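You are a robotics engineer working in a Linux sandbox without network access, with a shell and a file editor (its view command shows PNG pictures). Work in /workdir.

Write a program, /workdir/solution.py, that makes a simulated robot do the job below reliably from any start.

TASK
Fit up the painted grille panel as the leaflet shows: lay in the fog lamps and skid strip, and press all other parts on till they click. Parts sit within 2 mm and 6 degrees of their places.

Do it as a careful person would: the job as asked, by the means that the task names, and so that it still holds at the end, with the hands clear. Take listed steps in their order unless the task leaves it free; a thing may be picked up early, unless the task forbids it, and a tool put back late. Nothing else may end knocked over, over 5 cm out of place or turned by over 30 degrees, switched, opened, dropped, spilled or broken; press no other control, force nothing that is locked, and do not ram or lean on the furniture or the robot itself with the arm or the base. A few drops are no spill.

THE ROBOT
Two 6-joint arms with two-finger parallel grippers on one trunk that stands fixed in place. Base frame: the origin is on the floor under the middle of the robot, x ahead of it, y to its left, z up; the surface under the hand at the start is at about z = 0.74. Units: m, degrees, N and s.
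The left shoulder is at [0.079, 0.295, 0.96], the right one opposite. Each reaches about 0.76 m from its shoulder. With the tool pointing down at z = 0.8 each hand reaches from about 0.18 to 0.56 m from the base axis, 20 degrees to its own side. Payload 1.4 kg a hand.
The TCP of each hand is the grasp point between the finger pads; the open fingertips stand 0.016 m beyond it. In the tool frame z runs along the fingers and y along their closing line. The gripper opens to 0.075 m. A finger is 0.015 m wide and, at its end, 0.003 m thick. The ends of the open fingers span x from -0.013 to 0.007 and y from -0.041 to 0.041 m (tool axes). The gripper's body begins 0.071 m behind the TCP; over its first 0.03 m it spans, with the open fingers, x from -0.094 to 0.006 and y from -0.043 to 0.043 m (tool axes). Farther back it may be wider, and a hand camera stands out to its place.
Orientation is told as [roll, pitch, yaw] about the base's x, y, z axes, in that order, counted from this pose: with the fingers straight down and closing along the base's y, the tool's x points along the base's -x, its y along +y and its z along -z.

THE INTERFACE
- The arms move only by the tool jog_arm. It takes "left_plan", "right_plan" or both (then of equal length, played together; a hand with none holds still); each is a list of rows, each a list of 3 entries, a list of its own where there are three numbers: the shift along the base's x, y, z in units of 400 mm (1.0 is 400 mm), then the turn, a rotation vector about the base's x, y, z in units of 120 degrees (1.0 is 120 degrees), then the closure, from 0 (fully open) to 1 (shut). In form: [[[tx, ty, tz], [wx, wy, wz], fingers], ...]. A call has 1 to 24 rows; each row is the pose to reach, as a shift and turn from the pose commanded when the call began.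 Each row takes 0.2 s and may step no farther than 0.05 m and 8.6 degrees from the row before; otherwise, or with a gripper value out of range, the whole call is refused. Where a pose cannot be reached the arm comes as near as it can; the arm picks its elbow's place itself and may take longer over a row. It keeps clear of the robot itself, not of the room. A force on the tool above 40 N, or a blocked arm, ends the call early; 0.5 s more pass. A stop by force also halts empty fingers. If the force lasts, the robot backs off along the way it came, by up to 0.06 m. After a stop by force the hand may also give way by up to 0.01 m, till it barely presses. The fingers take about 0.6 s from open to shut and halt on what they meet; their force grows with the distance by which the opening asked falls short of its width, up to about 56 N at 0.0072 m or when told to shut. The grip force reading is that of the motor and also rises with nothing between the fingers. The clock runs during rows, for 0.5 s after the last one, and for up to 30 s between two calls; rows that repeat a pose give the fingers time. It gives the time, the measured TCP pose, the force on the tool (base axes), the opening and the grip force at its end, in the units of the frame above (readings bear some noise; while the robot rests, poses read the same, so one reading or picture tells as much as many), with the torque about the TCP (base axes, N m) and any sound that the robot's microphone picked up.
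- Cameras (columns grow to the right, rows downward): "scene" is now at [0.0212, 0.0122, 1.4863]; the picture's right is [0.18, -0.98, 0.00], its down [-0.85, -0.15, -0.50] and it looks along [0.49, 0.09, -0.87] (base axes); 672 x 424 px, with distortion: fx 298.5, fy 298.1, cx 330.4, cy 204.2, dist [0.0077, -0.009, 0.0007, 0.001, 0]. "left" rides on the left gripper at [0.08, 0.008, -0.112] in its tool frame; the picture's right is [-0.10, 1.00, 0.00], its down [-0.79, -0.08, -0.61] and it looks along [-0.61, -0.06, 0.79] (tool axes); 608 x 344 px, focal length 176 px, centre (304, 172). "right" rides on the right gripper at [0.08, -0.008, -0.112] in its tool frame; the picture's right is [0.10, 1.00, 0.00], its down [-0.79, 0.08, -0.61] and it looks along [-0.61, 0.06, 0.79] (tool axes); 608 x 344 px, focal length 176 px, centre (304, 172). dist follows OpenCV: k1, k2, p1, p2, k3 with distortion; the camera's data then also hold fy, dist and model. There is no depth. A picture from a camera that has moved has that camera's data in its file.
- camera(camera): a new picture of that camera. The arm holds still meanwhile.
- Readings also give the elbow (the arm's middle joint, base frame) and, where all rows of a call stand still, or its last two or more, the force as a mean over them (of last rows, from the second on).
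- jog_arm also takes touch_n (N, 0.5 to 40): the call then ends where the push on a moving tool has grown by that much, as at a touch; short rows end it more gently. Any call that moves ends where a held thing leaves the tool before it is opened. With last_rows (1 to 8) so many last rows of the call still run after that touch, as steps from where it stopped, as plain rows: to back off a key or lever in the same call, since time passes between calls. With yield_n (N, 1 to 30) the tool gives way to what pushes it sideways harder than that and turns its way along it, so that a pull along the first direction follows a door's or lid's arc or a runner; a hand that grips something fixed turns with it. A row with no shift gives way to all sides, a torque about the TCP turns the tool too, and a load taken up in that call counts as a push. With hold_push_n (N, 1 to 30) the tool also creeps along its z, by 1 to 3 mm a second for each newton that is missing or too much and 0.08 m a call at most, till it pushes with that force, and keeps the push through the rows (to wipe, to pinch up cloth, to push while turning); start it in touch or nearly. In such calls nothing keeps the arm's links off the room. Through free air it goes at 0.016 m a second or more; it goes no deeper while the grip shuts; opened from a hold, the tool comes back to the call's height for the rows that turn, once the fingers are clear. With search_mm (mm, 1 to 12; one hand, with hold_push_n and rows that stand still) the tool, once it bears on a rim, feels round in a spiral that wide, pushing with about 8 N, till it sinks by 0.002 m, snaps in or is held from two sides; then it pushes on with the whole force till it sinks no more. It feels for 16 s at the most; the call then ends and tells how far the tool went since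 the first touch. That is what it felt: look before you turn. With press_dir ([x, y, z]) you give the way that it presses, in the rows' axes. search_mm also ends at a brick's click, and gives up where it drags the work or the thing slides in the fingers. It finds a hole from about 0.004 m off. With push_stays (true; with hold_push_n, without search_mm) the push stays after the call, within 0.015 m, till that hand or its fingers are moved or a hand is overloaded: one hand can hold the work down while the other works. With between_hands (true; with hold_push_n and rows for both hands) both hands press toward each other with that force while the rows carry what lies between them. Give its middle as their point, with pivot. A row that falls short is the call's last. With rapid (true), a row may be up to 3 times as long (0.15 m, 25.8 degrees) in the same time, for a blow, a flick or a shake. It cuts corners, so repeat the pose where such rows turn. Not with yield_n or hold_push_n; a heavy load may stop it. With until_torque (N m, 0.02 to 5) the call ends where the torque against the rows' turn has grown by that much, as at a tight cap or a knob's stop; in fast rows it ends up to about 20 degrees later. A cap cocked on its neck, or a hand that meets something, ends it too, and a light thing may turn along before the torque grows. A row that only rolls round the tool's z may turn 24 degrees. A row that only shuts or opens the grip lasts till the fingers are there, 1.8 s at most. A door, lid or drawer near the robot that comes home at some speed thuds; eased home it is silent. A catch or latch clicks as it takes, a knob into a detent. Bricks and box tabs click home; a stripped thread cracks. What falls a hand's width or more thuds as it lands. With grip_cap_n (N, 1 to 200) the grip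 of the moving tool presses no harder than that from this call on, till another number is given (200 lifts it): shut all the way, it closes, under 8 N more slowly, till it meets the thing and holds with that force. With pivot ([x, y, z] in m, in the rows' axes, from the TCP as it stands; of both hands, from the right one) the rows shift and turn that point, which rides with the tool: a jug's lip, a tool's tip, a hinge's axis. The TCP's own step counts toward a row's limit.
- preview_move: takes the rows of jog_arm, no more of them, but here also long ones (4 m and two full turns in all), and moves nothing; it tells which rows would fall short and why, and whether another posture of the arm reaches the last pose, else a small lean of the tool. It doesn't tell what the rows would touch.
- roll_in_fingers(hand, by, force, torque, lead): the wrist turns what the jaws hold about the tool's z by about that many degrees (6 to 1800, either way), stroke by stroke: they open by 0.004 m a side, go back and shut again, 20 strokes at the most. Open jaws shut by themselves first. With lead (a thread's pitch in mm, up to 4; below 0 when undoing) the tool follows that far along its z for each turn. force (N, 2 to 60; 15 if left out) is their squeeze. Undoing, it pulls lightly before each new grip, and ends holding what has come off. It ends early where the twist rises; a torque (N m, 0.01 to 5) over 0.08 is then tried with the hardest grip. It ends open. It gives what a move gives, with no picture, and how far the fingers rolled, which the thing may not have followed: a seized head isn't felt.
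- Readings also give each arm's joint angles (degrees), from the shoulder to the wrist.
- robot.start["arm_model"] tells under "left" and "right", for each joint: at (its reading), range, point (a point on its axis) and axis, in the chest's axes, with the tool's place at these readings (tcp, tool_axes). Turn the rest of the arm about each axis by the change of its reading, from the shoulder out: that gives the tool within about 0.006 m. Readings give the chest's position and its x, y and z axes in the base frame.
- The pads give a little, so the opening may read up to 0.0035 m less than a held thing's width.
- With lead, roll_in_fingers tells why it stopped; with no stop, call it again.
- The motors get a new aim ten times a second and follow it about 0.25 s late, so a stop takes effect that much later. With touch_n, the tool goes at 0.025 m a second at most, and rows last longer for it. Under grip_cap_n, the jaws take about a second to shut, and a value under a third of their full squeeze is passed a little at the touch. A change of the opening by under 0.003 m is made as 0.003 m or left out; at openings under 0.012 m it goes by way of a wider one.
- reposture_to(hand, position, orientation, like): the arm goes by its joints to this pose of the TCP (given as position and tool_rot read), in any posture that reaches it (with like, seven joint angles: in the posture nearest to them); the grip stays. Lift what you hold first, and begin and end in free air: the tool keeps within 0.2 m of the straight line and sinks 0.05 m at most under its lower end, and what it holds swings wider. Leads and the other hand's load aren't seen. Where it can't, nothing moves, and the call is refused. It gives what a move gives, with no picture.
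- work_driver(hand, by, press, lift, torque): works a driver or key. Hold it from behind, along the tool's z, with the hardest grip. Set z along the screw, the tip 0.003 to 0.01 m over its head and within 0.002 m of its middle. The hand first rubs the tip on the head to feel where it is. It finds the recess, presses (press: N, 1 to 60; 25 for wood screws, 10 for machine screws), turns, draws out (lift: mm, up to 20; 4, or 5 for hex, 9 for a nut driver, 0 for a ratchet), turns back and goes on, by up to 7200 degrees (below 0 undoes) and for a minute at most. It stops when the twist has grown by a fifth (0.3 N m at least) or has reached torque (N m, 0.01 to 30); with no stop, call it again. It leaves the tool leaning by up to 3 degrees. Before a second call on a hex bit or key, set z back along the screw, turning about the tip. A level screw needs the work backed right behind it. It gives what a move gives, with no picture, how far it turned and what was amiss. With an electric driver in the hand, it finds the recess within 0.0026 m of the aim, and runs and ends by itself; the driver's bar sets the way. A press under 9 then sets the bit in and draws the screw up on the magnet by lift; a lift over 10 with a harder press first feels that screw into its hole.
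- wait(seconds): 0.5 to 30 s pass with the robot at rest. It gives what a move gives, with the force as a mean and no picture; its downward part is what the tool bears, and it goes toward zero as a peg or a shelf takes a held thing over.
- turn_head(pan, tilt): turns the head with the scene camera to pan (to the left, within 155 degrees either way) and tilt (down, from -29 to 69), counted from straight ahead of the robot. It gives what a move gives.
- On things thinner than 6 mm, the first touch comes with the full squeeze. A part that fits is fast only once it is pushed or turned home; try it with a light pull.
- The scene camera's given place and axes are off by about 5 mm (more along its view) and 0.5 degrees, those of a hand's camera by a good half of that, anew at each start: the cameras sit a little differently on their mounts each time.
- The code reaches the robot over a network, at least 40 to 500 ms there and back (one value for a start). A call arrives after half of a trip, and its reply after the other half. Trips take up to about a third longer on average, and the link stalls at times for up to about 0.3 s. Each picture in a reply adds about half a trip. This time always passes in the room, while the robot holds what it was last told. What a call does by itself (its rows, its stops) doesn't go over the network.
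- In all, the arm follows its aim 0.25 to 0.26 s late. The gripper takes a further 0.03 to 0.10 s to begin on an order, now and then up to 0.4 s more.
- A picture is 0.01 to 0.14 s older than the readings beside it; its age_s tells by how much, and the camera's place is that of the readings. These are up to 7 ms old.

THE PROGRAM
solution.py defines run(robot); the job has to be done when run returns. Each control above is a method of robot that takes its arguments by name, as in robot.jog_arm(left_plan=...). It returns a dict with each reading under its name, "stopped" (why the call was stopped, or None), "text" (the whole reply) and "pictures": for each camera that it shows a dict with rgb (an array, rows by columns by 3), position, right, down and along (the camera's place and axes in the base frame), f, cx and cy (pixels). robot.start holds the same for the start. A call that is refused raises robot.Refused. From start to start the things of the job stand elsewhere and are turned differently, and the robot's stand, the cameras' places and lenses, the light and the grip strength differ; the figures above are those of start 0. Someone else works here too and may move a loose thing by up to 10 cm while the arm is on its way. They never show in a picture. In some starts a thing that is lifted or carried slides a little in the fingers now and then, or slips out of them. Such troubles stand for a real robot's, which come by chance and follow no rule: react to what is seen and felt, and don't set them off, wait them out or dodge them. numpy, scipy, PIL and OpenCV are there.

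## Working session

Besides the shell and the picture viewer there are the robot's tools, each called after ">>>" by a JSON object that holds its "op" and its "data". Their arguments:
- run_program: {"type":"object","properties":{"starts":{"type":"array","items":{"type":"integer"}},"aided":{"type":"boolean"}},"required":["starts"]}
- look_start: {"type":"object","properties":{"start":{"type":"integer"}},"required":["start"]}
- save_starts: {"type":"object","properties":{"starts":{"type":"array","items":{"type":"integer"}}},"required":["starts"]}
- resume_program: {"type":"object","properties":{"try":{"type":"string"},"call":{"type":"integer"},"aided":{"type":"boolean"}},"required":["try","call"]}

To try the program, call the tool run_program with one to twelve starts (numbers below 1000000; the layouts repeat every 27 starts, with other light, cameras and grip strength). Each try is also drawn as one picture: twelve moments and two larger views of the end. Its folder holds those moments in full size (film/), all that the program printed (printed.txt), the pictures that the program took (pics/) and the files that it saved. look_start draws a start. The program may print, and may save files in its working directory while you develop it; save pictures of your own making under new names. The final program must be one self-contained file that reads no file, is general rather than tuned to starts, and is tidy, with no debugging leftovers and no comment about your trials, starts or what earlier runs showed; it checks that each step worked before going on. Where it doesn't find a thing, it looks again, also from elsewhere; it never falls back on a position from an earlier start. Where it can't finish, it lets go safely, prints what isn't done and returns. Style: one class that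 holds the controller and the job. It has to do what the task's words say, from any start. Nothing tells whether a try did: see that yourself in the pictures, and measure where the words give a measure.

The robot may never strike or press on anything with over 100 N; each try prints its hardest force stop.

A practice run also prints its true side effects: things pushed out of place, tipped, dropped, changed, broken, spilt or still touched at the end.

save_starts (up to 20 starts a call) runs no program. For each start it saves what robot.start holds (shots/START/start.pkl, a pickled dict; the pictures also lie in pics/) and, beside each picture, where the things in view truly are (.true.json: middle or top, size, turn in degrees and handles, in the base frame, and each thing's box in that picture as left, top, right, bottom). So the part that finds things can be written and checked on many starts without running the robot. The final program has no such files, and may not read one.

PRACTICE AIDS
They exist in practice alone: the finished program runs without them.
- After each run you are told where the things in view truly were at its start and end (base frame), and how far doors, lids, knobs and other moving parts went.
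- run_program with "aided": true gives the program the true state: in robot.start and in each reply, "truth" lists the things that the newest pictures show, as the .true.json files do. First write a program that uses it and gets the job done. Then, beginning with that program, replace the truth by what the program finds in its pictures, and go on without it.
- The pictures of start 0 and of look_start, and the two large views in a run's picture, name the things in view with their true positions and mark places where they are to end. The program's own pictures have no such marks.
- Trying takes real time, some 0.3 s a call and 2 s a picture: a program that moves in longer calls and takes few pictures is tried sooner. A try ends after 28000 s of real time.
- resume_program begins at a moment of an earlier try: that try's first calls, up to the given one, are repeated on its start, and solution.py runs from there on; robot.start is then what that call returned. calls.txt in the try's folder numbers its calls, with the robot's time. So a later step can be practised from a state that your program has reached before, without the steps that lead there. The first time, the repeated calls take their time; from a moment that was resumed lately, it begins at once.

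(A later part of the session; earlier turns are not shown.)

>>> {"op": "run_program", "data": {"starts": [1,2,3,5,6,9,10,12,13,16,18,22], "aided": true}}

```text
start 1: the program ran to its end; ended at 1595 s after 843 calls; force stops 1, the hardest at 40 N; side effects: none; picture: runs/014_start1/film.png
truly, at the start (base frame, m): fog lamp middle [0.603, -0.047, 0.758], turned -17.0 degrees; fog lamp middle [0.43, 0.236, 0.758], turned -159.0 degrees; skid strip middle [0.385, -0.563, 0.746], turned -16.0 degrees; longest chrome slat middle [0.27, 0.026, 0.747], turned -101.0 degrees; long chrome slat middle [0.212, -0.122, 0.747], turned -94.0 degrees; short chrome slat middle [0.232, -0.239, 0.747], turned -95.0 degrees; shortest chrome slat middle [0.328, -0.047, 0.747], turned -103.0 degrees; lamp ring middle [0.375, 0.147, 0.749], turned -97.0 degrees; lamp ring middle [0.289, 0.302, 0.749], turned -13.0 degrees; running lamp middle [0.512, 0.328, 0.749], turned -168.0 degrees; running lamp middle [0.271, 0.228, 0.749], turned -35.0 degrees; parking sensor middle [0.368, -0.372, 0.75], turned 28.0 degrees; parking sensor middle [0.281, -0.292, 0.75], turned 147.0 degrees; radar cover middle [0.281, -0.359, 0.748], turned 117.0 degrees; front camera middle [0.52, -0.425, 0.751], turned -29.0 degrees; towing eye cover middle [0.428, -0.422, 0.748], turned -61.0 degrees
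truly, at the end (base frame, m): fog lamp middle [0.438, -0.314, 0.776], turned -63.0 degrees; fog lamp middle [0.474, 0.057, 0.776], turned 33.0 degrees; skid strip middle [0.385, -0.563, 0.746], turned -16.0 degrees; longest chrome slat middle [0.528, -0.136, 0.779], turned -96.0 degrees; long chrome slat middle [0.5, -0.133, 0.779], turned -95.0 degrees; short chrome slat middle [0.472, -0.13, 0.779], turned -96.0 degrees; shortest chrome slat middle [0.444, -0.128, 0.779], turned -95.0 degrees; lamp ring middle [0.438, -0.314, 0.783], turned -170.0 degrees; lamp ring middle [0.474, 0.056, 0.783], turned 143.0 degrees; running lamp middle [0.54, 0.052, 0.776], turned -95.0 degrees; running lamp middle [0.503, -0.322, 0.776], turned 84.0 degrees; parking sensor middle [0.364, -0.372, 0.75], turned 26.0 degrees; parking sensor middle [0.272, -0.299, 0.75], turned 129.0 degrees; radar cover middle [0.281, -0.359, 0.748], turned 117.0 degrees; front camera middle [0.52, -0.425, 0.751], turned -29.0 degrees; towing eye cover middle [0.428, -0.422, 0.748], turned -61.0 degrees

start 2: the program ran to its end; ended at 1456 s after 881 calls; force stops 0; side effects: none; picture: runs/014_start2/film.png
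truly, at the start (base frame, m): fog lamp middle [0.622, 0.053, 0.758], turned 76.0 degrees; fog lamp middle [0.505, 0.275, 0.758], turned 63.0 degrees; skid strip middle [0.567, -0.399, 0.746], turned -12.0 degrees; longest chrome slat middle [0.292, 0.1, 0.747], turned -75.0 degrees; long chrome slat middle [0.333, -0.155, 0.747], turned -85.0 degrees; short chrome slat middle [0.281, -0.146, 0.747], turned -94.0 degrees; shortest chrome slat middle [0.239, 0.069, 0.747], turned -90.0 degrees; lamp ring middle [0.429, 0.486, 0.749], turned -76.0 degrees; lamp ring middle [0.424, 0.357, 0.749], turned -1.0 degrees; running lamp middle [0.638, 0.343, 0.749], turned 78.0 degrees; running lamp middle [0.317, 0.309, 0.749], turned -162.0 degrees; parking sensor middle [0.463, -0.266, 0.75], turned -155.0 degrees; parking sensor middle [0.535, -0.561, 0.75], turned -81.0 degrees; radar cover middle [0.355, -0.531, 0.748], turned -90.0 degrees; front camera middle [0.381, -0.246, 0.751], turned 37.0 degrees; towing eye cover middle [0.534, -0.256, 0.748], turned 147.0 degrees
truly, at the end (base frame, m): fog lamp middle [0.496, -0.186, 0.776], turned 69.0 degrees; fog lamp middle [0.462, 0.184, 0.776], turned 17.0 degrees; skid strip middle [0.392, -0.009, 0.777], turned 95.0 degrees; longest chrome slat middle [0.551, 0.005, 0.779], turned -85.0 degrees; long chrome slat middle [0.523, 0.003, 0.779], turned -85.0 degrees; short chrome slat middle [0.495, 0.0, 0.779], turned 95.0 degrees; shortest chrome slat middle [0.467, -0.002, 0.779], turned -85.0 degrees; lamp ring middle [0.462, 0.184, 0.783], turned -117.0 degrees; lamp ring middle [0.496, -0.186, 0.783], turned -101.0 degrees; running lamp middle [0.562, -0.182, 0.776], turned -85.0 degrees; running lamp middle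 [0.528, 0.192, 0.776], turned -85.0 degrees; parking sensor middle [0.454, -0.128, 0.772], turned -49.0 degrees; parking sensor middle [0.432, 0.119, 0.772], turned 9.0 degrees; radar cover middle [0.424, 0.054, 0.775], turned 95.0 degrees; front camera middle [0.429, -0.006, 0.775], turned 95.0 degrees; towing eye cover middle [0.434, -0.065, 0.775], turned 21.0 degrees
Traceback (most recent call last):
  File "solution.py", line 1420, in run
    try: body(j)
         ~~~~^^^
  File "solution.py", line 1425, in body
    def body(j): j.run()
                 ~~~~~^^
  File "solution.py", line 1333, in run
    self.survey()
    ~~~~~~~~~~~^^
  File "solution.py", line 1388, in g
    r=f(*a,**k)
  File "solution.py", line 1075, in survey
    raise RuntimeError("the panel isn't in sight")
RuntimeError: the panel isn't in sight

start 3: the program ran to its end; ended at 2168 s after 903 calls; force stops 0; side effects: none; picture: runs/014_start3/film.png
truly, at the start (base frame, m): fog lamp middle [0.713, 0.08, 0.758], turned 59.0 degrees; fog lamp middle [0.733, 0.304, 0.758], turned -52.0 degrees; skid strip middle [0.567, -0.449, 0.746], turned -3.0 degrees; longest chrome slat middle [0.342, 0.219, 0.747], turned -92.0 degrees; long chrome slat middle [0.379, -0.045, 0.747], turned -85.0 degrees; short chrome slat middle [0.35, -0.065, 0.747], turned 95.0 degrees; shortest chrome slat middle [0.403, 0.069, 0.747], turned -82.0 degrees; lamp ring middle [0.425, 0.304, 0.749], turned -135.0 degrees; lamp ring middle [0.523, 0.406, 0.749], turned -151.0 degrees; running lamp middle [0.654, 0.291, 0.749], turned 88.0 degrees; running lamp middle [0.314, 0.426, 0.749], turned 15.0 degrees; parking sensor middle [0.697, 0.001, 0.75], turned -162.0 degrees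; parking sensor middle [0.687, -0.207, 0.75], turned -154.0 degrees; radar cover middle [0.478, -0.246, 0.748], turned 174.0 degrees; front camera middle [0.329, -0.393, 0.751], turned -53.0 degrees; towing eye cover middle [0.358, -0.465, 0.748], turned 3.0 degrees
truly, at the end (base frame, m): fog lamp middle [0.713, 0.08, 0.758], turned 59.0 degrees; fog lamp middle [0.524, 0.2, 0.776], turned -18.0 degrees; skid strip middle [0.567, -0.449, 0.746], turned -3.0 degrees; longest chrome slat middle [0.613, 0.022, 0.779], turned -85.0 degrees; long chrome slat middle [0.586, 0.019, 0.779], turned -85.0 degrees; short chrome slat middle [0.558, 0.016, 0.779], turned 95.0 degrees; shortest chrome slat middle [0.53, 0.014, 0.779], turned -85.0 degrees; lamp ring middle [0.559, -0.17, 0.783], turned -97.0 degrees; lamp ring middle [0.524, 0.2, 0.783], turned 8.0 degrees; running lamp middle [0.625, -0.166, 0.776], turned 95.0 degrees; running lamp middle [0.59, 0.208, 0.776], turned 95.0 degrees; parking sensor middle [0.705, 0.002, 0.75], turned -162.0 degrees; parking sensor middle [0.494, 0.135, 0.772], turned -140.0 degrees; radar cover middle [0.478, -0.246, 0.748], turned 174.0 degrees; front camera middle [0.332, -0.393, 0.751], turned -52.0 degrees; towing eye cover middle [0.498, -0.049, 0.775], turned 111.0 degrees

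start 5: the program ran to its end; ended at 1522 s after 857 calls; force stops 0; side effects: grille sensor0 is still touched; picture: runs/014_start5/film.png
truly, at the start (base frame, m): fog lamp middle [0.457, 0.374, 0.758], turned -24.0 degrees; fog lamp middle [0.695, 0.439, 0.758], turned -128.0 degrees; skid strip middle [0.493, -0.456, 0.746], turned 1.0 degrees; longest chrome slat middle [0.344, 0.117, 0.747], turned -84.0 degrees; long chrome slat middle [0.301, -0.002, 0.747], turned -88.0 degrees; short chrome slat middle [0.414, -0.089, 0.747], turned 79.0 degrees; shortest chrome slat middle [0.411, 0.121, 0.747], turned -79.0 degrees; lamp ring middle [0.442, 0.259, 0.749], turned 27.0 degrees; lamp ring middle [0.631, 0.249, 0.749], turned -113.0 degrees; running lamp middle [0.382, 0.435, 0.749], turned 115.0 degrees; running lamp middle [0.364, 0.322, 0.749], turned -80.0 degrees; parking sensor middle [0.334, -0.22, 0.75], turned 55.0 degrees; parking sensor middle [0.605, -0.406, 0.75], turned 126.0 degrees; radar cover middle [0.398, -0.255, 0.748], turned 125.0 degrees; front camera middle [0.531, -0.276, 0.751], turned -59.0 degrees; towing eye cover middle [0.737, -0.281, 0.748], turned 17.0 degrees
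truly, at the end (base frame, m): fog lamp middle [0.542, 0.165, 0.776], turned 32.0 degrees; fog lamp middle [0.548, -0.206, 0.776], turned -25.0 degrees; skid strip middle [0.493, -0.456, 0.746], turned 1.0 degrees; longest chrome slat middle [0.617, -0.019, 0.779], turned -89.0 degrees; long chrome slat middle [0.589, -0.02, 0.779], turned -89.0 degrees; short chrome slat middle [0.561, -0.02, 0.779], turned 91.0 degrees; shortest chrome slat middle [0.533, -0.021, 0.779], turned -89.0 degrees; lamp ring middle [0.542, 0.165, 0.783], turned 29.0 degrees; lamp ring middle [0.548, -0.206, 0.783], turned 61.0 degrees; running lamp middle [0.614, -0.207, 0.776], turned -89.0 degrees; running lamp middle [0.608, 0.168, 0.776], turned -89.0 degrees; parking sensor middle [0.513, -0.15, 0.785], turned 73.0 degrees; parking sensor middle [0.605, -0.406, 0.75], turned 126.0 degrees; radar cover middle [0.398, -0.255, 0.748], turned 125.0 degrees; front camera middle [0.531, -0.276, 0.751], turned -59.0 degrees; towing eye cover middle [0.737, -0.281, 0.748], turned 17.0 degrees

start 6: the program ran to its end; ended at 1856 s after 796 calls; force stops 0; side effects: grille skid is still touched; picture: runs/014_start6/film.png
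truly, at the start (base frame, m): fog lamp middle [0.381, 0.221, 0.758], turned -4.0 degrees; fog lamp middle [0.618, 0.233, 0.758], turned 109.0 degrees; skid strip middle [0.512, -0.475, 0.746], turned -6.0 degrees; longest chrome slat middle [0.316, 0.128, 0.747], turned -89.0 degrees; long chrome slat middle [0.331, -0.161, 0.747], turned -103.0 degrees; short chrome slat middle [0.266, -0.173, 0.747], turned 83.0 degrees; shortest chrome slat middle [0.366, 0.08, 0.747], turned -100.0 degrees; lamp ring middle [0.443, 0.301, 0.749], turned -146.0 degrees; lamp ring middle [0.641, 0.34, 0.749], turned -129.0 degrees; running lamp middle [0.548, 0.375, 0.749], turned 132.0 degrees; running lamp middle [0.375, 0.417, 0.749], turned 123.0 degrees; parking sensor middle [0.321, -0.475, 0.75], turned -125.0 degrees; radar cover middle [0.66, -0.201, 0.748], turned 95.0 degrees; towing eye cover middle [0.565, -0.388, 0.748], turned 172.0 degrees; push rivet middle [0.425, -0.374, 0.746], turned -141.0 degrees; push rivet middle [0.348, -0.572, 0.746], turned 34.0 degrees
truly, at the end (base frame, m): fog lamp middle [0.518, 0.13, 0.776], turned -153.0 degrees; skid strip middle [0.415, -0.052, 0.795], turned 86.0 degrees; longest chrome slat middle [0.576, -0.061, 0.779], turned -94.0 degrees; long chrome slat middle [0.548, -0.059, 0.779], turned -94.0 degrees; short chrome slat middle [0.52, -0.057, 0.779], turned 86.0 degrees; shortest chrome slat middle [0.492, -0.055, 0.779], turned -94.0 degrees; lamp ring middle [0.517, 0.13, 0.783], turned 43.0 degrees; lamp ring middle [0.491, -0.241, 0.783], turned 155.0 degrees; running lamp middle [0.583, 0.127, 0.776], turned 86.0 degrees; parking sensor middle [0.46, -0.177, 0.772], turned 144.0 degrees; parking sensor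 middle [0.477, 0.07, 0.772], turned -14.0 degrees; radar cover middle [0.459, 0.008, 0.775], turned 86.0 degrees; front camera middle [0.455, -0.052, 0.775], turned 86.0 degrees; towing eye cover middle [0.45, -0.112, 0.775], turned 54.0 degrees; push rivet middle [0.348, -0.572, 0.746], turned 34.0 degrees; leaflet middle [0.817, 0.024, 0.873], turned -92.0 degrees

start 9: the program ran to its end; ended at 1891 s after 942 calls; force stops 1, the hardest at 40 N; side effects: grille radar is still touched; picture: runs/014_start9/film.png
truly, at the start (base frame, m): fog lamp middle [0.473, 0.398, 0.758], turned -162.0 degrees; fog lamp middle [0.603, 0.408, 0.758], turned 7.0 degrees; skid strip middle [0.57, -0.414, 0.746], turned 0.0 degrees; longest chrome slat middle [0.385, 0.139, 0.747], turned 87.0 degrees; long chrome slat middle [0.416, -0.122, 0.747], turned -88.0 degrees; short chrome slat middle [0.371, -0.123, 0.747], turned -91.0 degrees; shortest chrome slat middle [0.444, 0.102, 0.747], turned -92.0 degrees; lamp ring middle [0.525, 0.317, 0.749], turned 167.0 degrees; lamp ring middle [0.766, 0.366, 0.749], turned 173.0 degrees; running lamp middle [0.617, 0.317, 0.749], turned 0.0 degrees; running lamp middle [0.424, 0.486, 0.749], turned -37.0 degrees; parking sensor middle [0.562, -0.308, 0.75], turned 131.0 degrees; parking sensor middle [0.511, -0.273, 0.75], turned -95.0 degrees; radar cover middle [0.76, -0.224, 0.748], turned -7.0 degrees; front camera middle [0.502, -0.511, 0.751], turned -147.0 degrees; towing eye cover middle [0.685, -0.337, 0.748], turned -173.0 degrees
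truly, at the end (base frame, m): fog lamp middle [0.584, 0.2, 0.776], turned -139.0 degrees; fog lamp middle [0.58, -0.171, 0.776], turned 175.0 degrees; skid strip middle [0.57, -0.414, 0.746], turned 0.0 degrees; longest chrome slat middle [0.654, 0.014, 0.78], turned 89.0 degrees; long chrome slat middle [0.617, -0.029, 0.776], turned -93.0 degrees; short chrome slat middle [0.598, 0.015, 0.779], turned -91.0 degrees; shortest chrome slat middle [0.57, 0.015, 0.779], turned 89.0 degrees; lamp ring middle [0.584, 0.201, 0.783], turned 21.0 degrees; lamp ring middle [0.78, 0.379, 0.749], turned 175.0 degrees; running lamp middle [0.646, -0.174, 0.776], turned -91.0 degrees; running lamp middle [0.627, 0.203, 0.782], turned -90.0 degrees; parking sensor middle [0.547, 0.139, 0.772], turned -155.0 degrees; parking sensor middle [0.544, -0.109, 0.772], turned -78.0 degrees; radar cover middle [0.525, 0.076, 0.786], turned 89.0 degrees; front camera middle [0.532, 0.015, 0.775], turned 89.0 degrees; towing eye cover middle [0.531, -0.045, 0.775], turned -82.0 degrees

start 10: the program ran to its end; ended at 2362 s after 837 calls; force stops 0; side effects: none; picture: runs/014_start10/film.png
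truly, at the start (base frame, m): fog lamp middle [0.4, 0.4, 0.758], turned -20.0 degrees; fog lamp middle [0.478, 0.257, 0.758], turned -146.0 degrees; skid strip middle [0.494, -0.474, 0.746], turned -5.0 degrees; longest chrome slat middle [0.266, 0.169, 0.747], turned 70.0 degrees; long chrome slat middle [0.209, -0.386, 0.747], turned -98.0 degrees; short chrome slat middle [0.261, -0.162, 0.747], turned -94.0 degrees; shortest chrome slat middle [0.361, 0.209, 0.747], turned -84.0 degrees; lamp ring middle [0.729, 0.31, 0.749], turned 157.0 degrees; lamp ring middle [0.645, 0.155, 0.749], turned 6.0 degrees; running lamp middle [0.565, 0.447, 0.749], turned -94.0 degrees; running lamp middle [0.662, 0.245, 0.749], turned -21.0 degrees; parking sensor middle [0.648, -0.18, 0.75], turned 37.0 degrees; parking sensor middle [0.313, -0.206, 0.75], turned -94.0 degrees; radar cover middle [0.33, -0.062, 0.748], turned 124.0 degrees; front camera middle [0.457, -0.355, 0.751], turned -113.0 degrees; towing eye cover middle [0.243, 0.0, 0.748], turned 137.0 degrees
truly, at the end (base frame, m): fog lamp middle [0.494, 0.147, 0.776], turned 171.0 degrees; skid strip middle [0.494, -0.474, 0.746], turned -5.0 degrees; longest chrome slat middle [0.552, -0.044, 0.779], turned 86.0 degrees; long chrome slat middle [0.209, -0.386, 0.747], turned -98.0 degrees; short chrome slat middle [0.496, -0.039, 0.779], turned -94.0 degrees; shortest chrome slat middle [0.468, -0.037, 0.779], turned -94.0 degrees; lamp ring middle [0.466, -0.224, 0.783], turned 107.0 degrees; lamp ring middle [0.494, 0.147, 0.783], turned 46.0 degrees; running lamp middle [0.56, 0.144, 0.776], turned 86.0 degrees; running lamp middle [0.346, 0.036, 0.749], turned -98.0 degrees; parking sensor middle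 [0.648, -0.18, 0.75], turned 37.0 degrees; parking sensor middle [0.313, -0.206, 0.75], turned -94.0 degrees; radar cover middle [0.33, -0.062, 0.748], turned 124.0 degrees; front camera middle [0.457, -0.355, 0.751], turned -113.0 degrees; towing eye cover middle [0.243, 0.0, 0.748], turned 137.0 degrees; push rivet middle [0.632, -0.289, 0.746], turned -4.0 degrees

start 12: the program ran to its end; ended at 2545 s after 786 calls; force stops 0; side effects: none; picture: runs/014_start12/film.png
truly, at the start (base frame, m): fog lamp middle [0.574, 0.31, 0.758], turned 47.0 degrees; fog lamp middle [0.209, 0.452, 0.758], turned 142.0 degrees; skid strip middle [0.369, -0.372, 0.746], turned 6.0 degrees; longest chrome slat middle [0.194, 0.277, 0.747], turned -83.0 degrees; long chrome slat middle [0.18, 0.02, 0.747], turned -89.0 degrees; short chrome slat middle [0.238, -0.065, 0.747], turned -84.0 degrees; shortest chrome slat middle [0.291, 0.147, 0.747], turned -78.0 degrees; lamp ring middle [0.385, 0.408, 0.749], turned 113.0 degrees; lamp ring middle [0.572, 0.544, 0.749], turned -141.0 degrees; running lamp middle [0.633, 0.479, 0.749], turned -162.0 degrees; running lamp middle [0.267, 0.32, 0.749], turned 120.0 degrees; parking sensor middle [0.447, -0.452, 0.75], turned 43.0 degrees; parking sensor middle [0.551, -0.221, 0.75], turned -57.0 degrees; radar cover middle [0.472, -0.292, 0.748], turned 19.0 degrees; front camera middle [0.394, -0.283, 0.751], turned -46.0 degrees; towing eye cover middle [0.369, -0.163, 0.748], turned -145.0 degrees
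truly, at the end (base frame, m): fog lamp middle [0.574, 0.31, 0.758], turned 47.0 degrees; fog lamp middle [0.209, 0.452, 0.758], turned 142.0 degrees; skid strip middle [0.369, -0.372, 0.746], turned 6.0 degrees; longest chrome slat middle [0.194, 0.277, 0.747], turned -83.0 degrees; long chrome slat middle [0.18, 0.02, 0.747], turned -89.0 degrees; short chrome slat middle [0.238, -0.065, 0.747], turned -84.0 degrees; shortest chrome slat middle [0.291, 0.147, 0.747], turned -78.0 degrees; lamp ring middle [0.385, 0.408, 0.749], turned 113.0 degrees; lamp ring middle [0.572, 0.544, 0.749], turned -141.0 degrees; running lamp middle [0.633, 0.479, 0.749], turned -162.0 degrees; running lamp middle [0.267, 0.32, 0.749], turned 120.0 degrees; parking sensor middle [0.447, -0.452, 0.75], turned 43.0 degrees; parking sensor middle [0.551, -0.221, 0.75], turned -57.0 degrees; radar cover middle [0.472, -0.292, 0.748], turned 19.0 degrees; front camera middle [0.394, -0.283, 0.751], turned -46.0 degrees; towing eye cover middle [0.369, -0.163, 0.748], turned -145.0 degrees

start 13: the program ran to its end; ended at 1241 s after 710 calls; force stops 0; side effects: none; picture: runs/014_start13/film.png
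truly, at the start (base frame, m): fog lamp middle [0.481, 0.292, 0.758], turned -177.0 degrees; fog lamp middle [0.67, 0.464, 0.758], turned 7.0 degrees; skid strip middle [0.421, -0.425, 0.746], turned 178.0 degrees; longest chrome slat middle [0.266, 0.289, 0.747], turned 93.0 degrees; long chrome slat middle [0.313, -0.129, 0.747], turned -98.0 degrees; short chrome slat middle [0.269, 0.044, 0.747], turned -100.0 degrees; shortest chrome slat middle [0.343, 0.092, 0.747], turned -70.0 degrees; lamp ring middle [0.643, 0.21, 0.749], turned 6.0 degrees; lamp ring middle [0.479, 0.469, 0.749], turned -46.0 degrees; running lamp middle [0.387, 0.268, 0.749], turned 16.0 degrees; running lamp middle [0.578, 0.315, 0.749], turned 79.0 degrees; parking sensor middle [0.365, -0.238, 0.75], turned -92.0 degrees; parking sensor middle [0.554, -0.512, 0.75], turned 80.0 degrees; radar cover middle [0.61, -0.277, 0.748], turned -154.0 degrees; front camera middle [0.494, -0.291, 0.751], turned -12.0 degrees; towing eye cover middle [0.625, -0.407, 0.748], turned -89.0 degrees
truly, at the end (base frame, m): fog lamp middle [0.491, 0.185, 0.776], turned -169.0 degrees; fog lamp middle [0.474, -0.186, 0.776], turned -55.0 degrees; skid strip middle [0.395, 0.004, 0.777], turned -93.0 degrees; longest chrome slat middle [0.554, -0.003, 0.779], turned 87.0 degrees; long chrome slat middle [0.526, -0.002, 0.779], turned -93.0 degrees; short chrome slat middle [0.498, -0.001, 0.779], turned -93.0 degrees; shortest chrome slat middle [0.47, 0.0, 0.779], turned -92.0 degrees; lamp ring middle [0.474, -0.186, 0.783], turned -18.0 degrees; lamp ring middle [0.491, 0.186, 0.783], turned -47.0 degrees; running lamp middle [0.557, 0.185, 0.776], turned 88.0 degrees; running lamp middle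 [0.54, -0.191, 0.776], turned 87.0 degrees; parking sensor middle [0.441, -0.122, 0.772], turned 48.0 degrees; parking sensor middle [0.452, 0.125, 0.772], turned 179.0 degrees; radar cover middle [0.435, 0.062, 0.776], turned -93.0 degrees; front camera middle [0.433, 0.002, 0.775], turned 87.0 degrees; towing eye cover middle [0.43, -0.058, 0.775], turned -29.0 degrees
Traceback (most recent call last):
  File "solution.py", line 1420, in run
    try: body(j)
         ~~~~^^^
  File "solution.py", line 1425, in body
    def body(j): j.run()
                 ~~~~~^^
  File "solution.py", line 1333, in run
    self.survey()
    ~~~~~~~~~~~^^
  File "solution.py", line 1388, in g
    r=f(*a,**k)
  File "solution.py", line 1075, in survey
    raise RuntimeError("the panel isn't in sight")
RuntimeError: the panel isn't in sight

start 16: the program ran to its end; ended at 1211 s after 722 calls; force stops 0; side effects: none; picture: runs/014_start16/film.png
truly, at the start (base frame, m): fog lamp middle [0.472, 0.463, 0.758], turned 18.0 degrees; skid strip middle [0.348, -0.435, 0.746], turned -5.0 degrees; longest chrome slat middle [0.263, 0.232, 0.747], turned -99.0 degrees; long chrome slat middle [0.26, -0.111, 0.747], turned 84.0 degrees; short chrome slat middle [0.21, -0.119, 0.747], turned -88.0 degrees; shortest chrome slat middle [0.323, 0.208, 0.747], turned -79.0 degrees; lamp ring middle [0.564, 0.329, 0.749], turned -18.0 degrees; lamp ring middle [0.368, 0.348, 0.749], turned -88.0 degrees; running lamp middle [0.649, 0.431, 0.749], turned -93.0 degrees; running lamp middle [0.465, 0.321, 0.749], turned 111.0 degrees; parking sensor middle [0.603, -0.139, 0.75], turned -3.0 degrees; parking sensor middle [0.376, -0.368, 0.75], turned -77.0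 degrees; radar cover middle [0.544, -0.411, 0.748], turned -120.0 degrees; front camera middle [0.453, -0.291, 0.751], turned 139.0 degrees; towing eye cover middle [0.342, -0.531, 0.748], turned 23.0 degrees; push rivet middle [0.423, -0.346, 0.746], turned -99.0 degrees
truly, at the end (base frame, m): fog lamp middle [0.461, 0.178, 0.776], turned 47.0 degrees; fog lamp middle [0.429, -0.192, 0.776], turned -112.0 degrees; skid strip middle [0.357, 0.001, 0.777], turned 85.0 degrees; longest chrome slat middle [0.517, -0.013, 0.779], turned -95.0 degrees; long chrome slat middle [0.489, -0.011, 0.779], turned 85.0 degrees; short chrome slat middle [0.461, -0.008, 0.779], turned -95.0 degrees; shortest chrome slat middle [0.433, -0.006, 0.779], turned -95.0 degrees; lamp ring middle [0.461, 0.178, 0.783], turned -33.0 degrees; lamp ring middle [0.429, -0.192, 0.783], turned 178.0 degrees; running lamp middle [0.494, -0.2, 0.776], turned -95.0 degrees; running lamp middle [0.527, 0.175, 0.776], turned 85.0 degrees; parking sensor middle [0.42, 0.12, 0.772], turned 87.0 degrees; parking sensor middle [0.398, -0.127, 0.772], turned 130.0 degrees; radar cover middle [0.4, 0.057, 0.775], turned -95.0 degrees; front camera middle [0.395, -0.003, 0.775], turned 85.0 degrees; towing eye cover middle [0.39, -0.062, 0.775], turned -111.0 degrees
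Traceback (most recent call last):
  File "solution.py", line 1420, in run
    try: body(j)
         ~~~~^^^
  File "solution.py", line 1425, in body
    def body(j): j.run()
                 ~~~~~^^
  File "solution.py", line 1333, in run
    self.survey()
    ~~~~~~~~~~~^^
  File "solution.py", line 1388, in g
    r=f(*a,**k)
  File "solution.py", line 1075, in survey
    raise RuntimeError("the panel isn't in sight")
RuntimeError: the panel isn't in sight

start 18: the program ran to its end; ended at 2583 s after 755 calls; force stops 0; side effects: none; picture: runs/014_start18/film.png
truly, at the start (base frame, m): fog lamp middle [0.205, 0.388, 0.758], turned 7.0 degrees; fog lamp middle [0.566, 0.428, 0.758], turned -76.0 degrees; skid strip middle [0.452, -0.365, 0.746], turned 2.0 degrees; longest chrome slat middle [0.205, 0.218, 0.747], turned -85.0 degrees; long chrome slat middle [0.259, -0.089, 0.747], turned -85.0 degrees; short chrome slat middle [0.181, 0.012, 0.747], turned 101.0 degrees; shortest chrome slat middle [0.261, 0.262, 0.747], turned 121.0 degrees; lamp ring middle [0.483, 0.435, 0.749], turned 18.0 degrees; lamp ring middle [0.428, 0.523, 0.749], turned 13.0 degrees; running lamp middle [0.3, 0.398, 0.749], turned -38.0 degrees; running lamp middle [0.265, 0.558, 0.749], turned -112.0 degrees; parking sensor middle [0.461, -0.31, 0.75], turned 106.0 degrees; parking sensor middle [0.278, -0.414, 0.75], turned 2.0 degrees; radar cover middle [0.623, -0.205, 0.748], turned -134.0 degrees; front camera middle [0.2, -0.141, 0.751], turned 110.0 degrees; towing eye cover middle [0.489, -0.184, 0.748], turned 80.0 degrees
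truly, at the end (base frame, m): fog lamp middle [0.205, 0.388, 0.758], turned 7.0 degrees; fog lamp middle [0.566, 0.428, 0.758], turned -76.0 degrees; skid strip middle [0.452, -0.365, 0.746], turned 2.0 degrees; longest chrome slat middle [0.205, 0.218, 0.747], turned -85.0 degrees; long chrome slat middle [0.469, 0.102, 0.779], turned -85.0 degrees; short chrome slat middle [0.181, 0.012, 0.747], turned 101.0 degrees; shortest chrome slat middle [0.261, 0.262, 0.747], turned 121.0 degrees; lamp ring middle [0.483, 0.435, 0.749], turned 18.0 degrees; lamp ring middle [0.428, 0.523, 0.749], turned 13.0 degrees; running lamp middle [0.3, 0.398, 0.749], turned -38.0 degrees; running lamp middle [0.265, 0.558, 0.749], turned -112.0 degrees; parking sensor middle [0.461, -0.31, 0.75], turned 106.0 degrees; parking sensor middle [0.278, -0.414, 0.75], turned 2.0 degrees; radar cover middle [0.623, -0.205, 0.748], turned -134.0 degrees; front camera middle [0.2, -0.141, 0.751], turned 110.0 degrees; towing eye cover middle [0.489, -0.184, 0.748], turned 80.0 degrees

start 22: the program ran to its end; ended at 2327 s after 802 calls; force stops 1, the hardest at 42 N; side effects: none; picture: runs/014_start22/film.png
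truly, at the start (base frame, m): fog lamp middle [0.619, 0.261, 0.758], turned -122.0 degrees; fog lamp middle [0.735, 0.225, 0.758], turned 125.0 degrees; skid strip middle [0.673, -0.553, 0.746], turned -8.0 degrees; longest chrome slat middle [0.368, 0.023, 0.747], turned -92.0 degrees; long chrome slat middle [0.462, -0.066, 0.747], turned 93.0 degrees; short chrome slat middle [0.379, -0.233, 0.747], turned -88.0 degrees; shortest chrome slat middle [0.419, -0.092, 0.747], turned 97.0 degrees; lamp ring middle [0.759, 0.115, 0.749], turned -134.0 degrees; lamp ring middle [0.704, 0.359, 0.749], turned -141.0 degrees; running lamp middle [0.465, 0.259, 0.749], turned -176.0 degrees; running lamp middle [0.414, 0.191, 0.749], turned -113.0 degrees; parking sensor middle [0.615, -0.424, 0.75], turned -18.0 degrees; parking sensor middle [0.418, -0.258, 0.75], turned -92.0 degrees; radar cover middle [0.384, -0.527, 0.748], turned 94.0 degrees; front camera middle [0.539, -0.424, 0.751], turned 180.0 degrees; towing eye cover middle [0.34, -0.281, 0.748], turned 103.0 degrees
truly, at the end (base frame, m): fog lamp middle [0.579, 0.099, 0.776], turned -144.0 degrees; fog lamp middle [0.589, -0.273, 0.776], turned -4.0 degrees; skid strip middle [0.673, -0.553, 0.746], turned -8.0 degrees; longest chrome slat middle [0.656, -0.085, 0.779], turned -88.0 degrees; long chrome slat middle [0.628, -0.086, 0.78], turned 92.0 degrees; short chrome slat middle [0.6, -0.087, 0.779], turned 92.0 degrees; shortest chrome slat middle [0.572, -0.087, 0.779], turned -89.0 degrees; lamp ring middle [0.804, 0.118, 0.749], turned -118.0 degrees; lamp ring middle [0.579, 0.099, 0.783], turned -127.0 degrees; running lamp middle [0.465, 0.259, 0.749], turned -176.0 degrees; running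 lamp middle [0.414, 0.191, 0.749], turned -113.0 degrees; parking sensor middle [0.615, -0.424, 0.75], turned -18.0 degrees; parking sensor middle [0.418, -0.258, 0.75], turned -92.0 degrees; radar cover middle [0.384, -0.527, 0.748], turned 94.0 degrees; front camera middle [0.539, -0.424, 0.751], turned 180.0 degrees; towing eye cover middle [0.34, -0.281, 0.748], turned 103.0 degrees
```

```bash
cd /workdir && ls src dev runs | head -100 && wc -l src/*
```

```text
dev:
base0.py
build.sh
cal.pkl
cal0.pkl
cal1.pkl
cal7.pkl
calcam.py
calib.py
calib2.py
calib3.py
core.py
detall.py
dettest.py
e1.py
e2.py
e3.py
e4.py
e5.py
e6.py
e7.py
fitfing.py
fitparts.py
fitshape.py
fitviews.py
full.py
hooks.py
kin.py
kinlib.py
lib.py
meas.pkl
mont.py
oldcal.py
panel0.py
panels.pkl
plantest.py
rd.sh
stack.py
vis0.py

runs:
002_start1
004_start0
005_start0
005_start1
006_start0
006_start1
006_start7
007_start12
008_start12
009_start13
009_start8
010_start13
010_start5
010_start8
011_start13
011_start8
012_start13
012_start8
013_start0
013_start7
014_start1
014_start10
014_start12
014_start13
014_start16
014_start18
014_start2
014_start22
014_start3
014_start5
014_start6
014_start9

src:
a_core.py
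b_shapes.py
c_vision.py
d_plan.py
e_finding.py
f_job.py
  169 src/a_core.py
  137 src/b_shapes.py
  180 src/c_vision.py
  171 src/d_plan.py
  135 src/e_finding.py
  541 src/f_job.py
 1333 total
```

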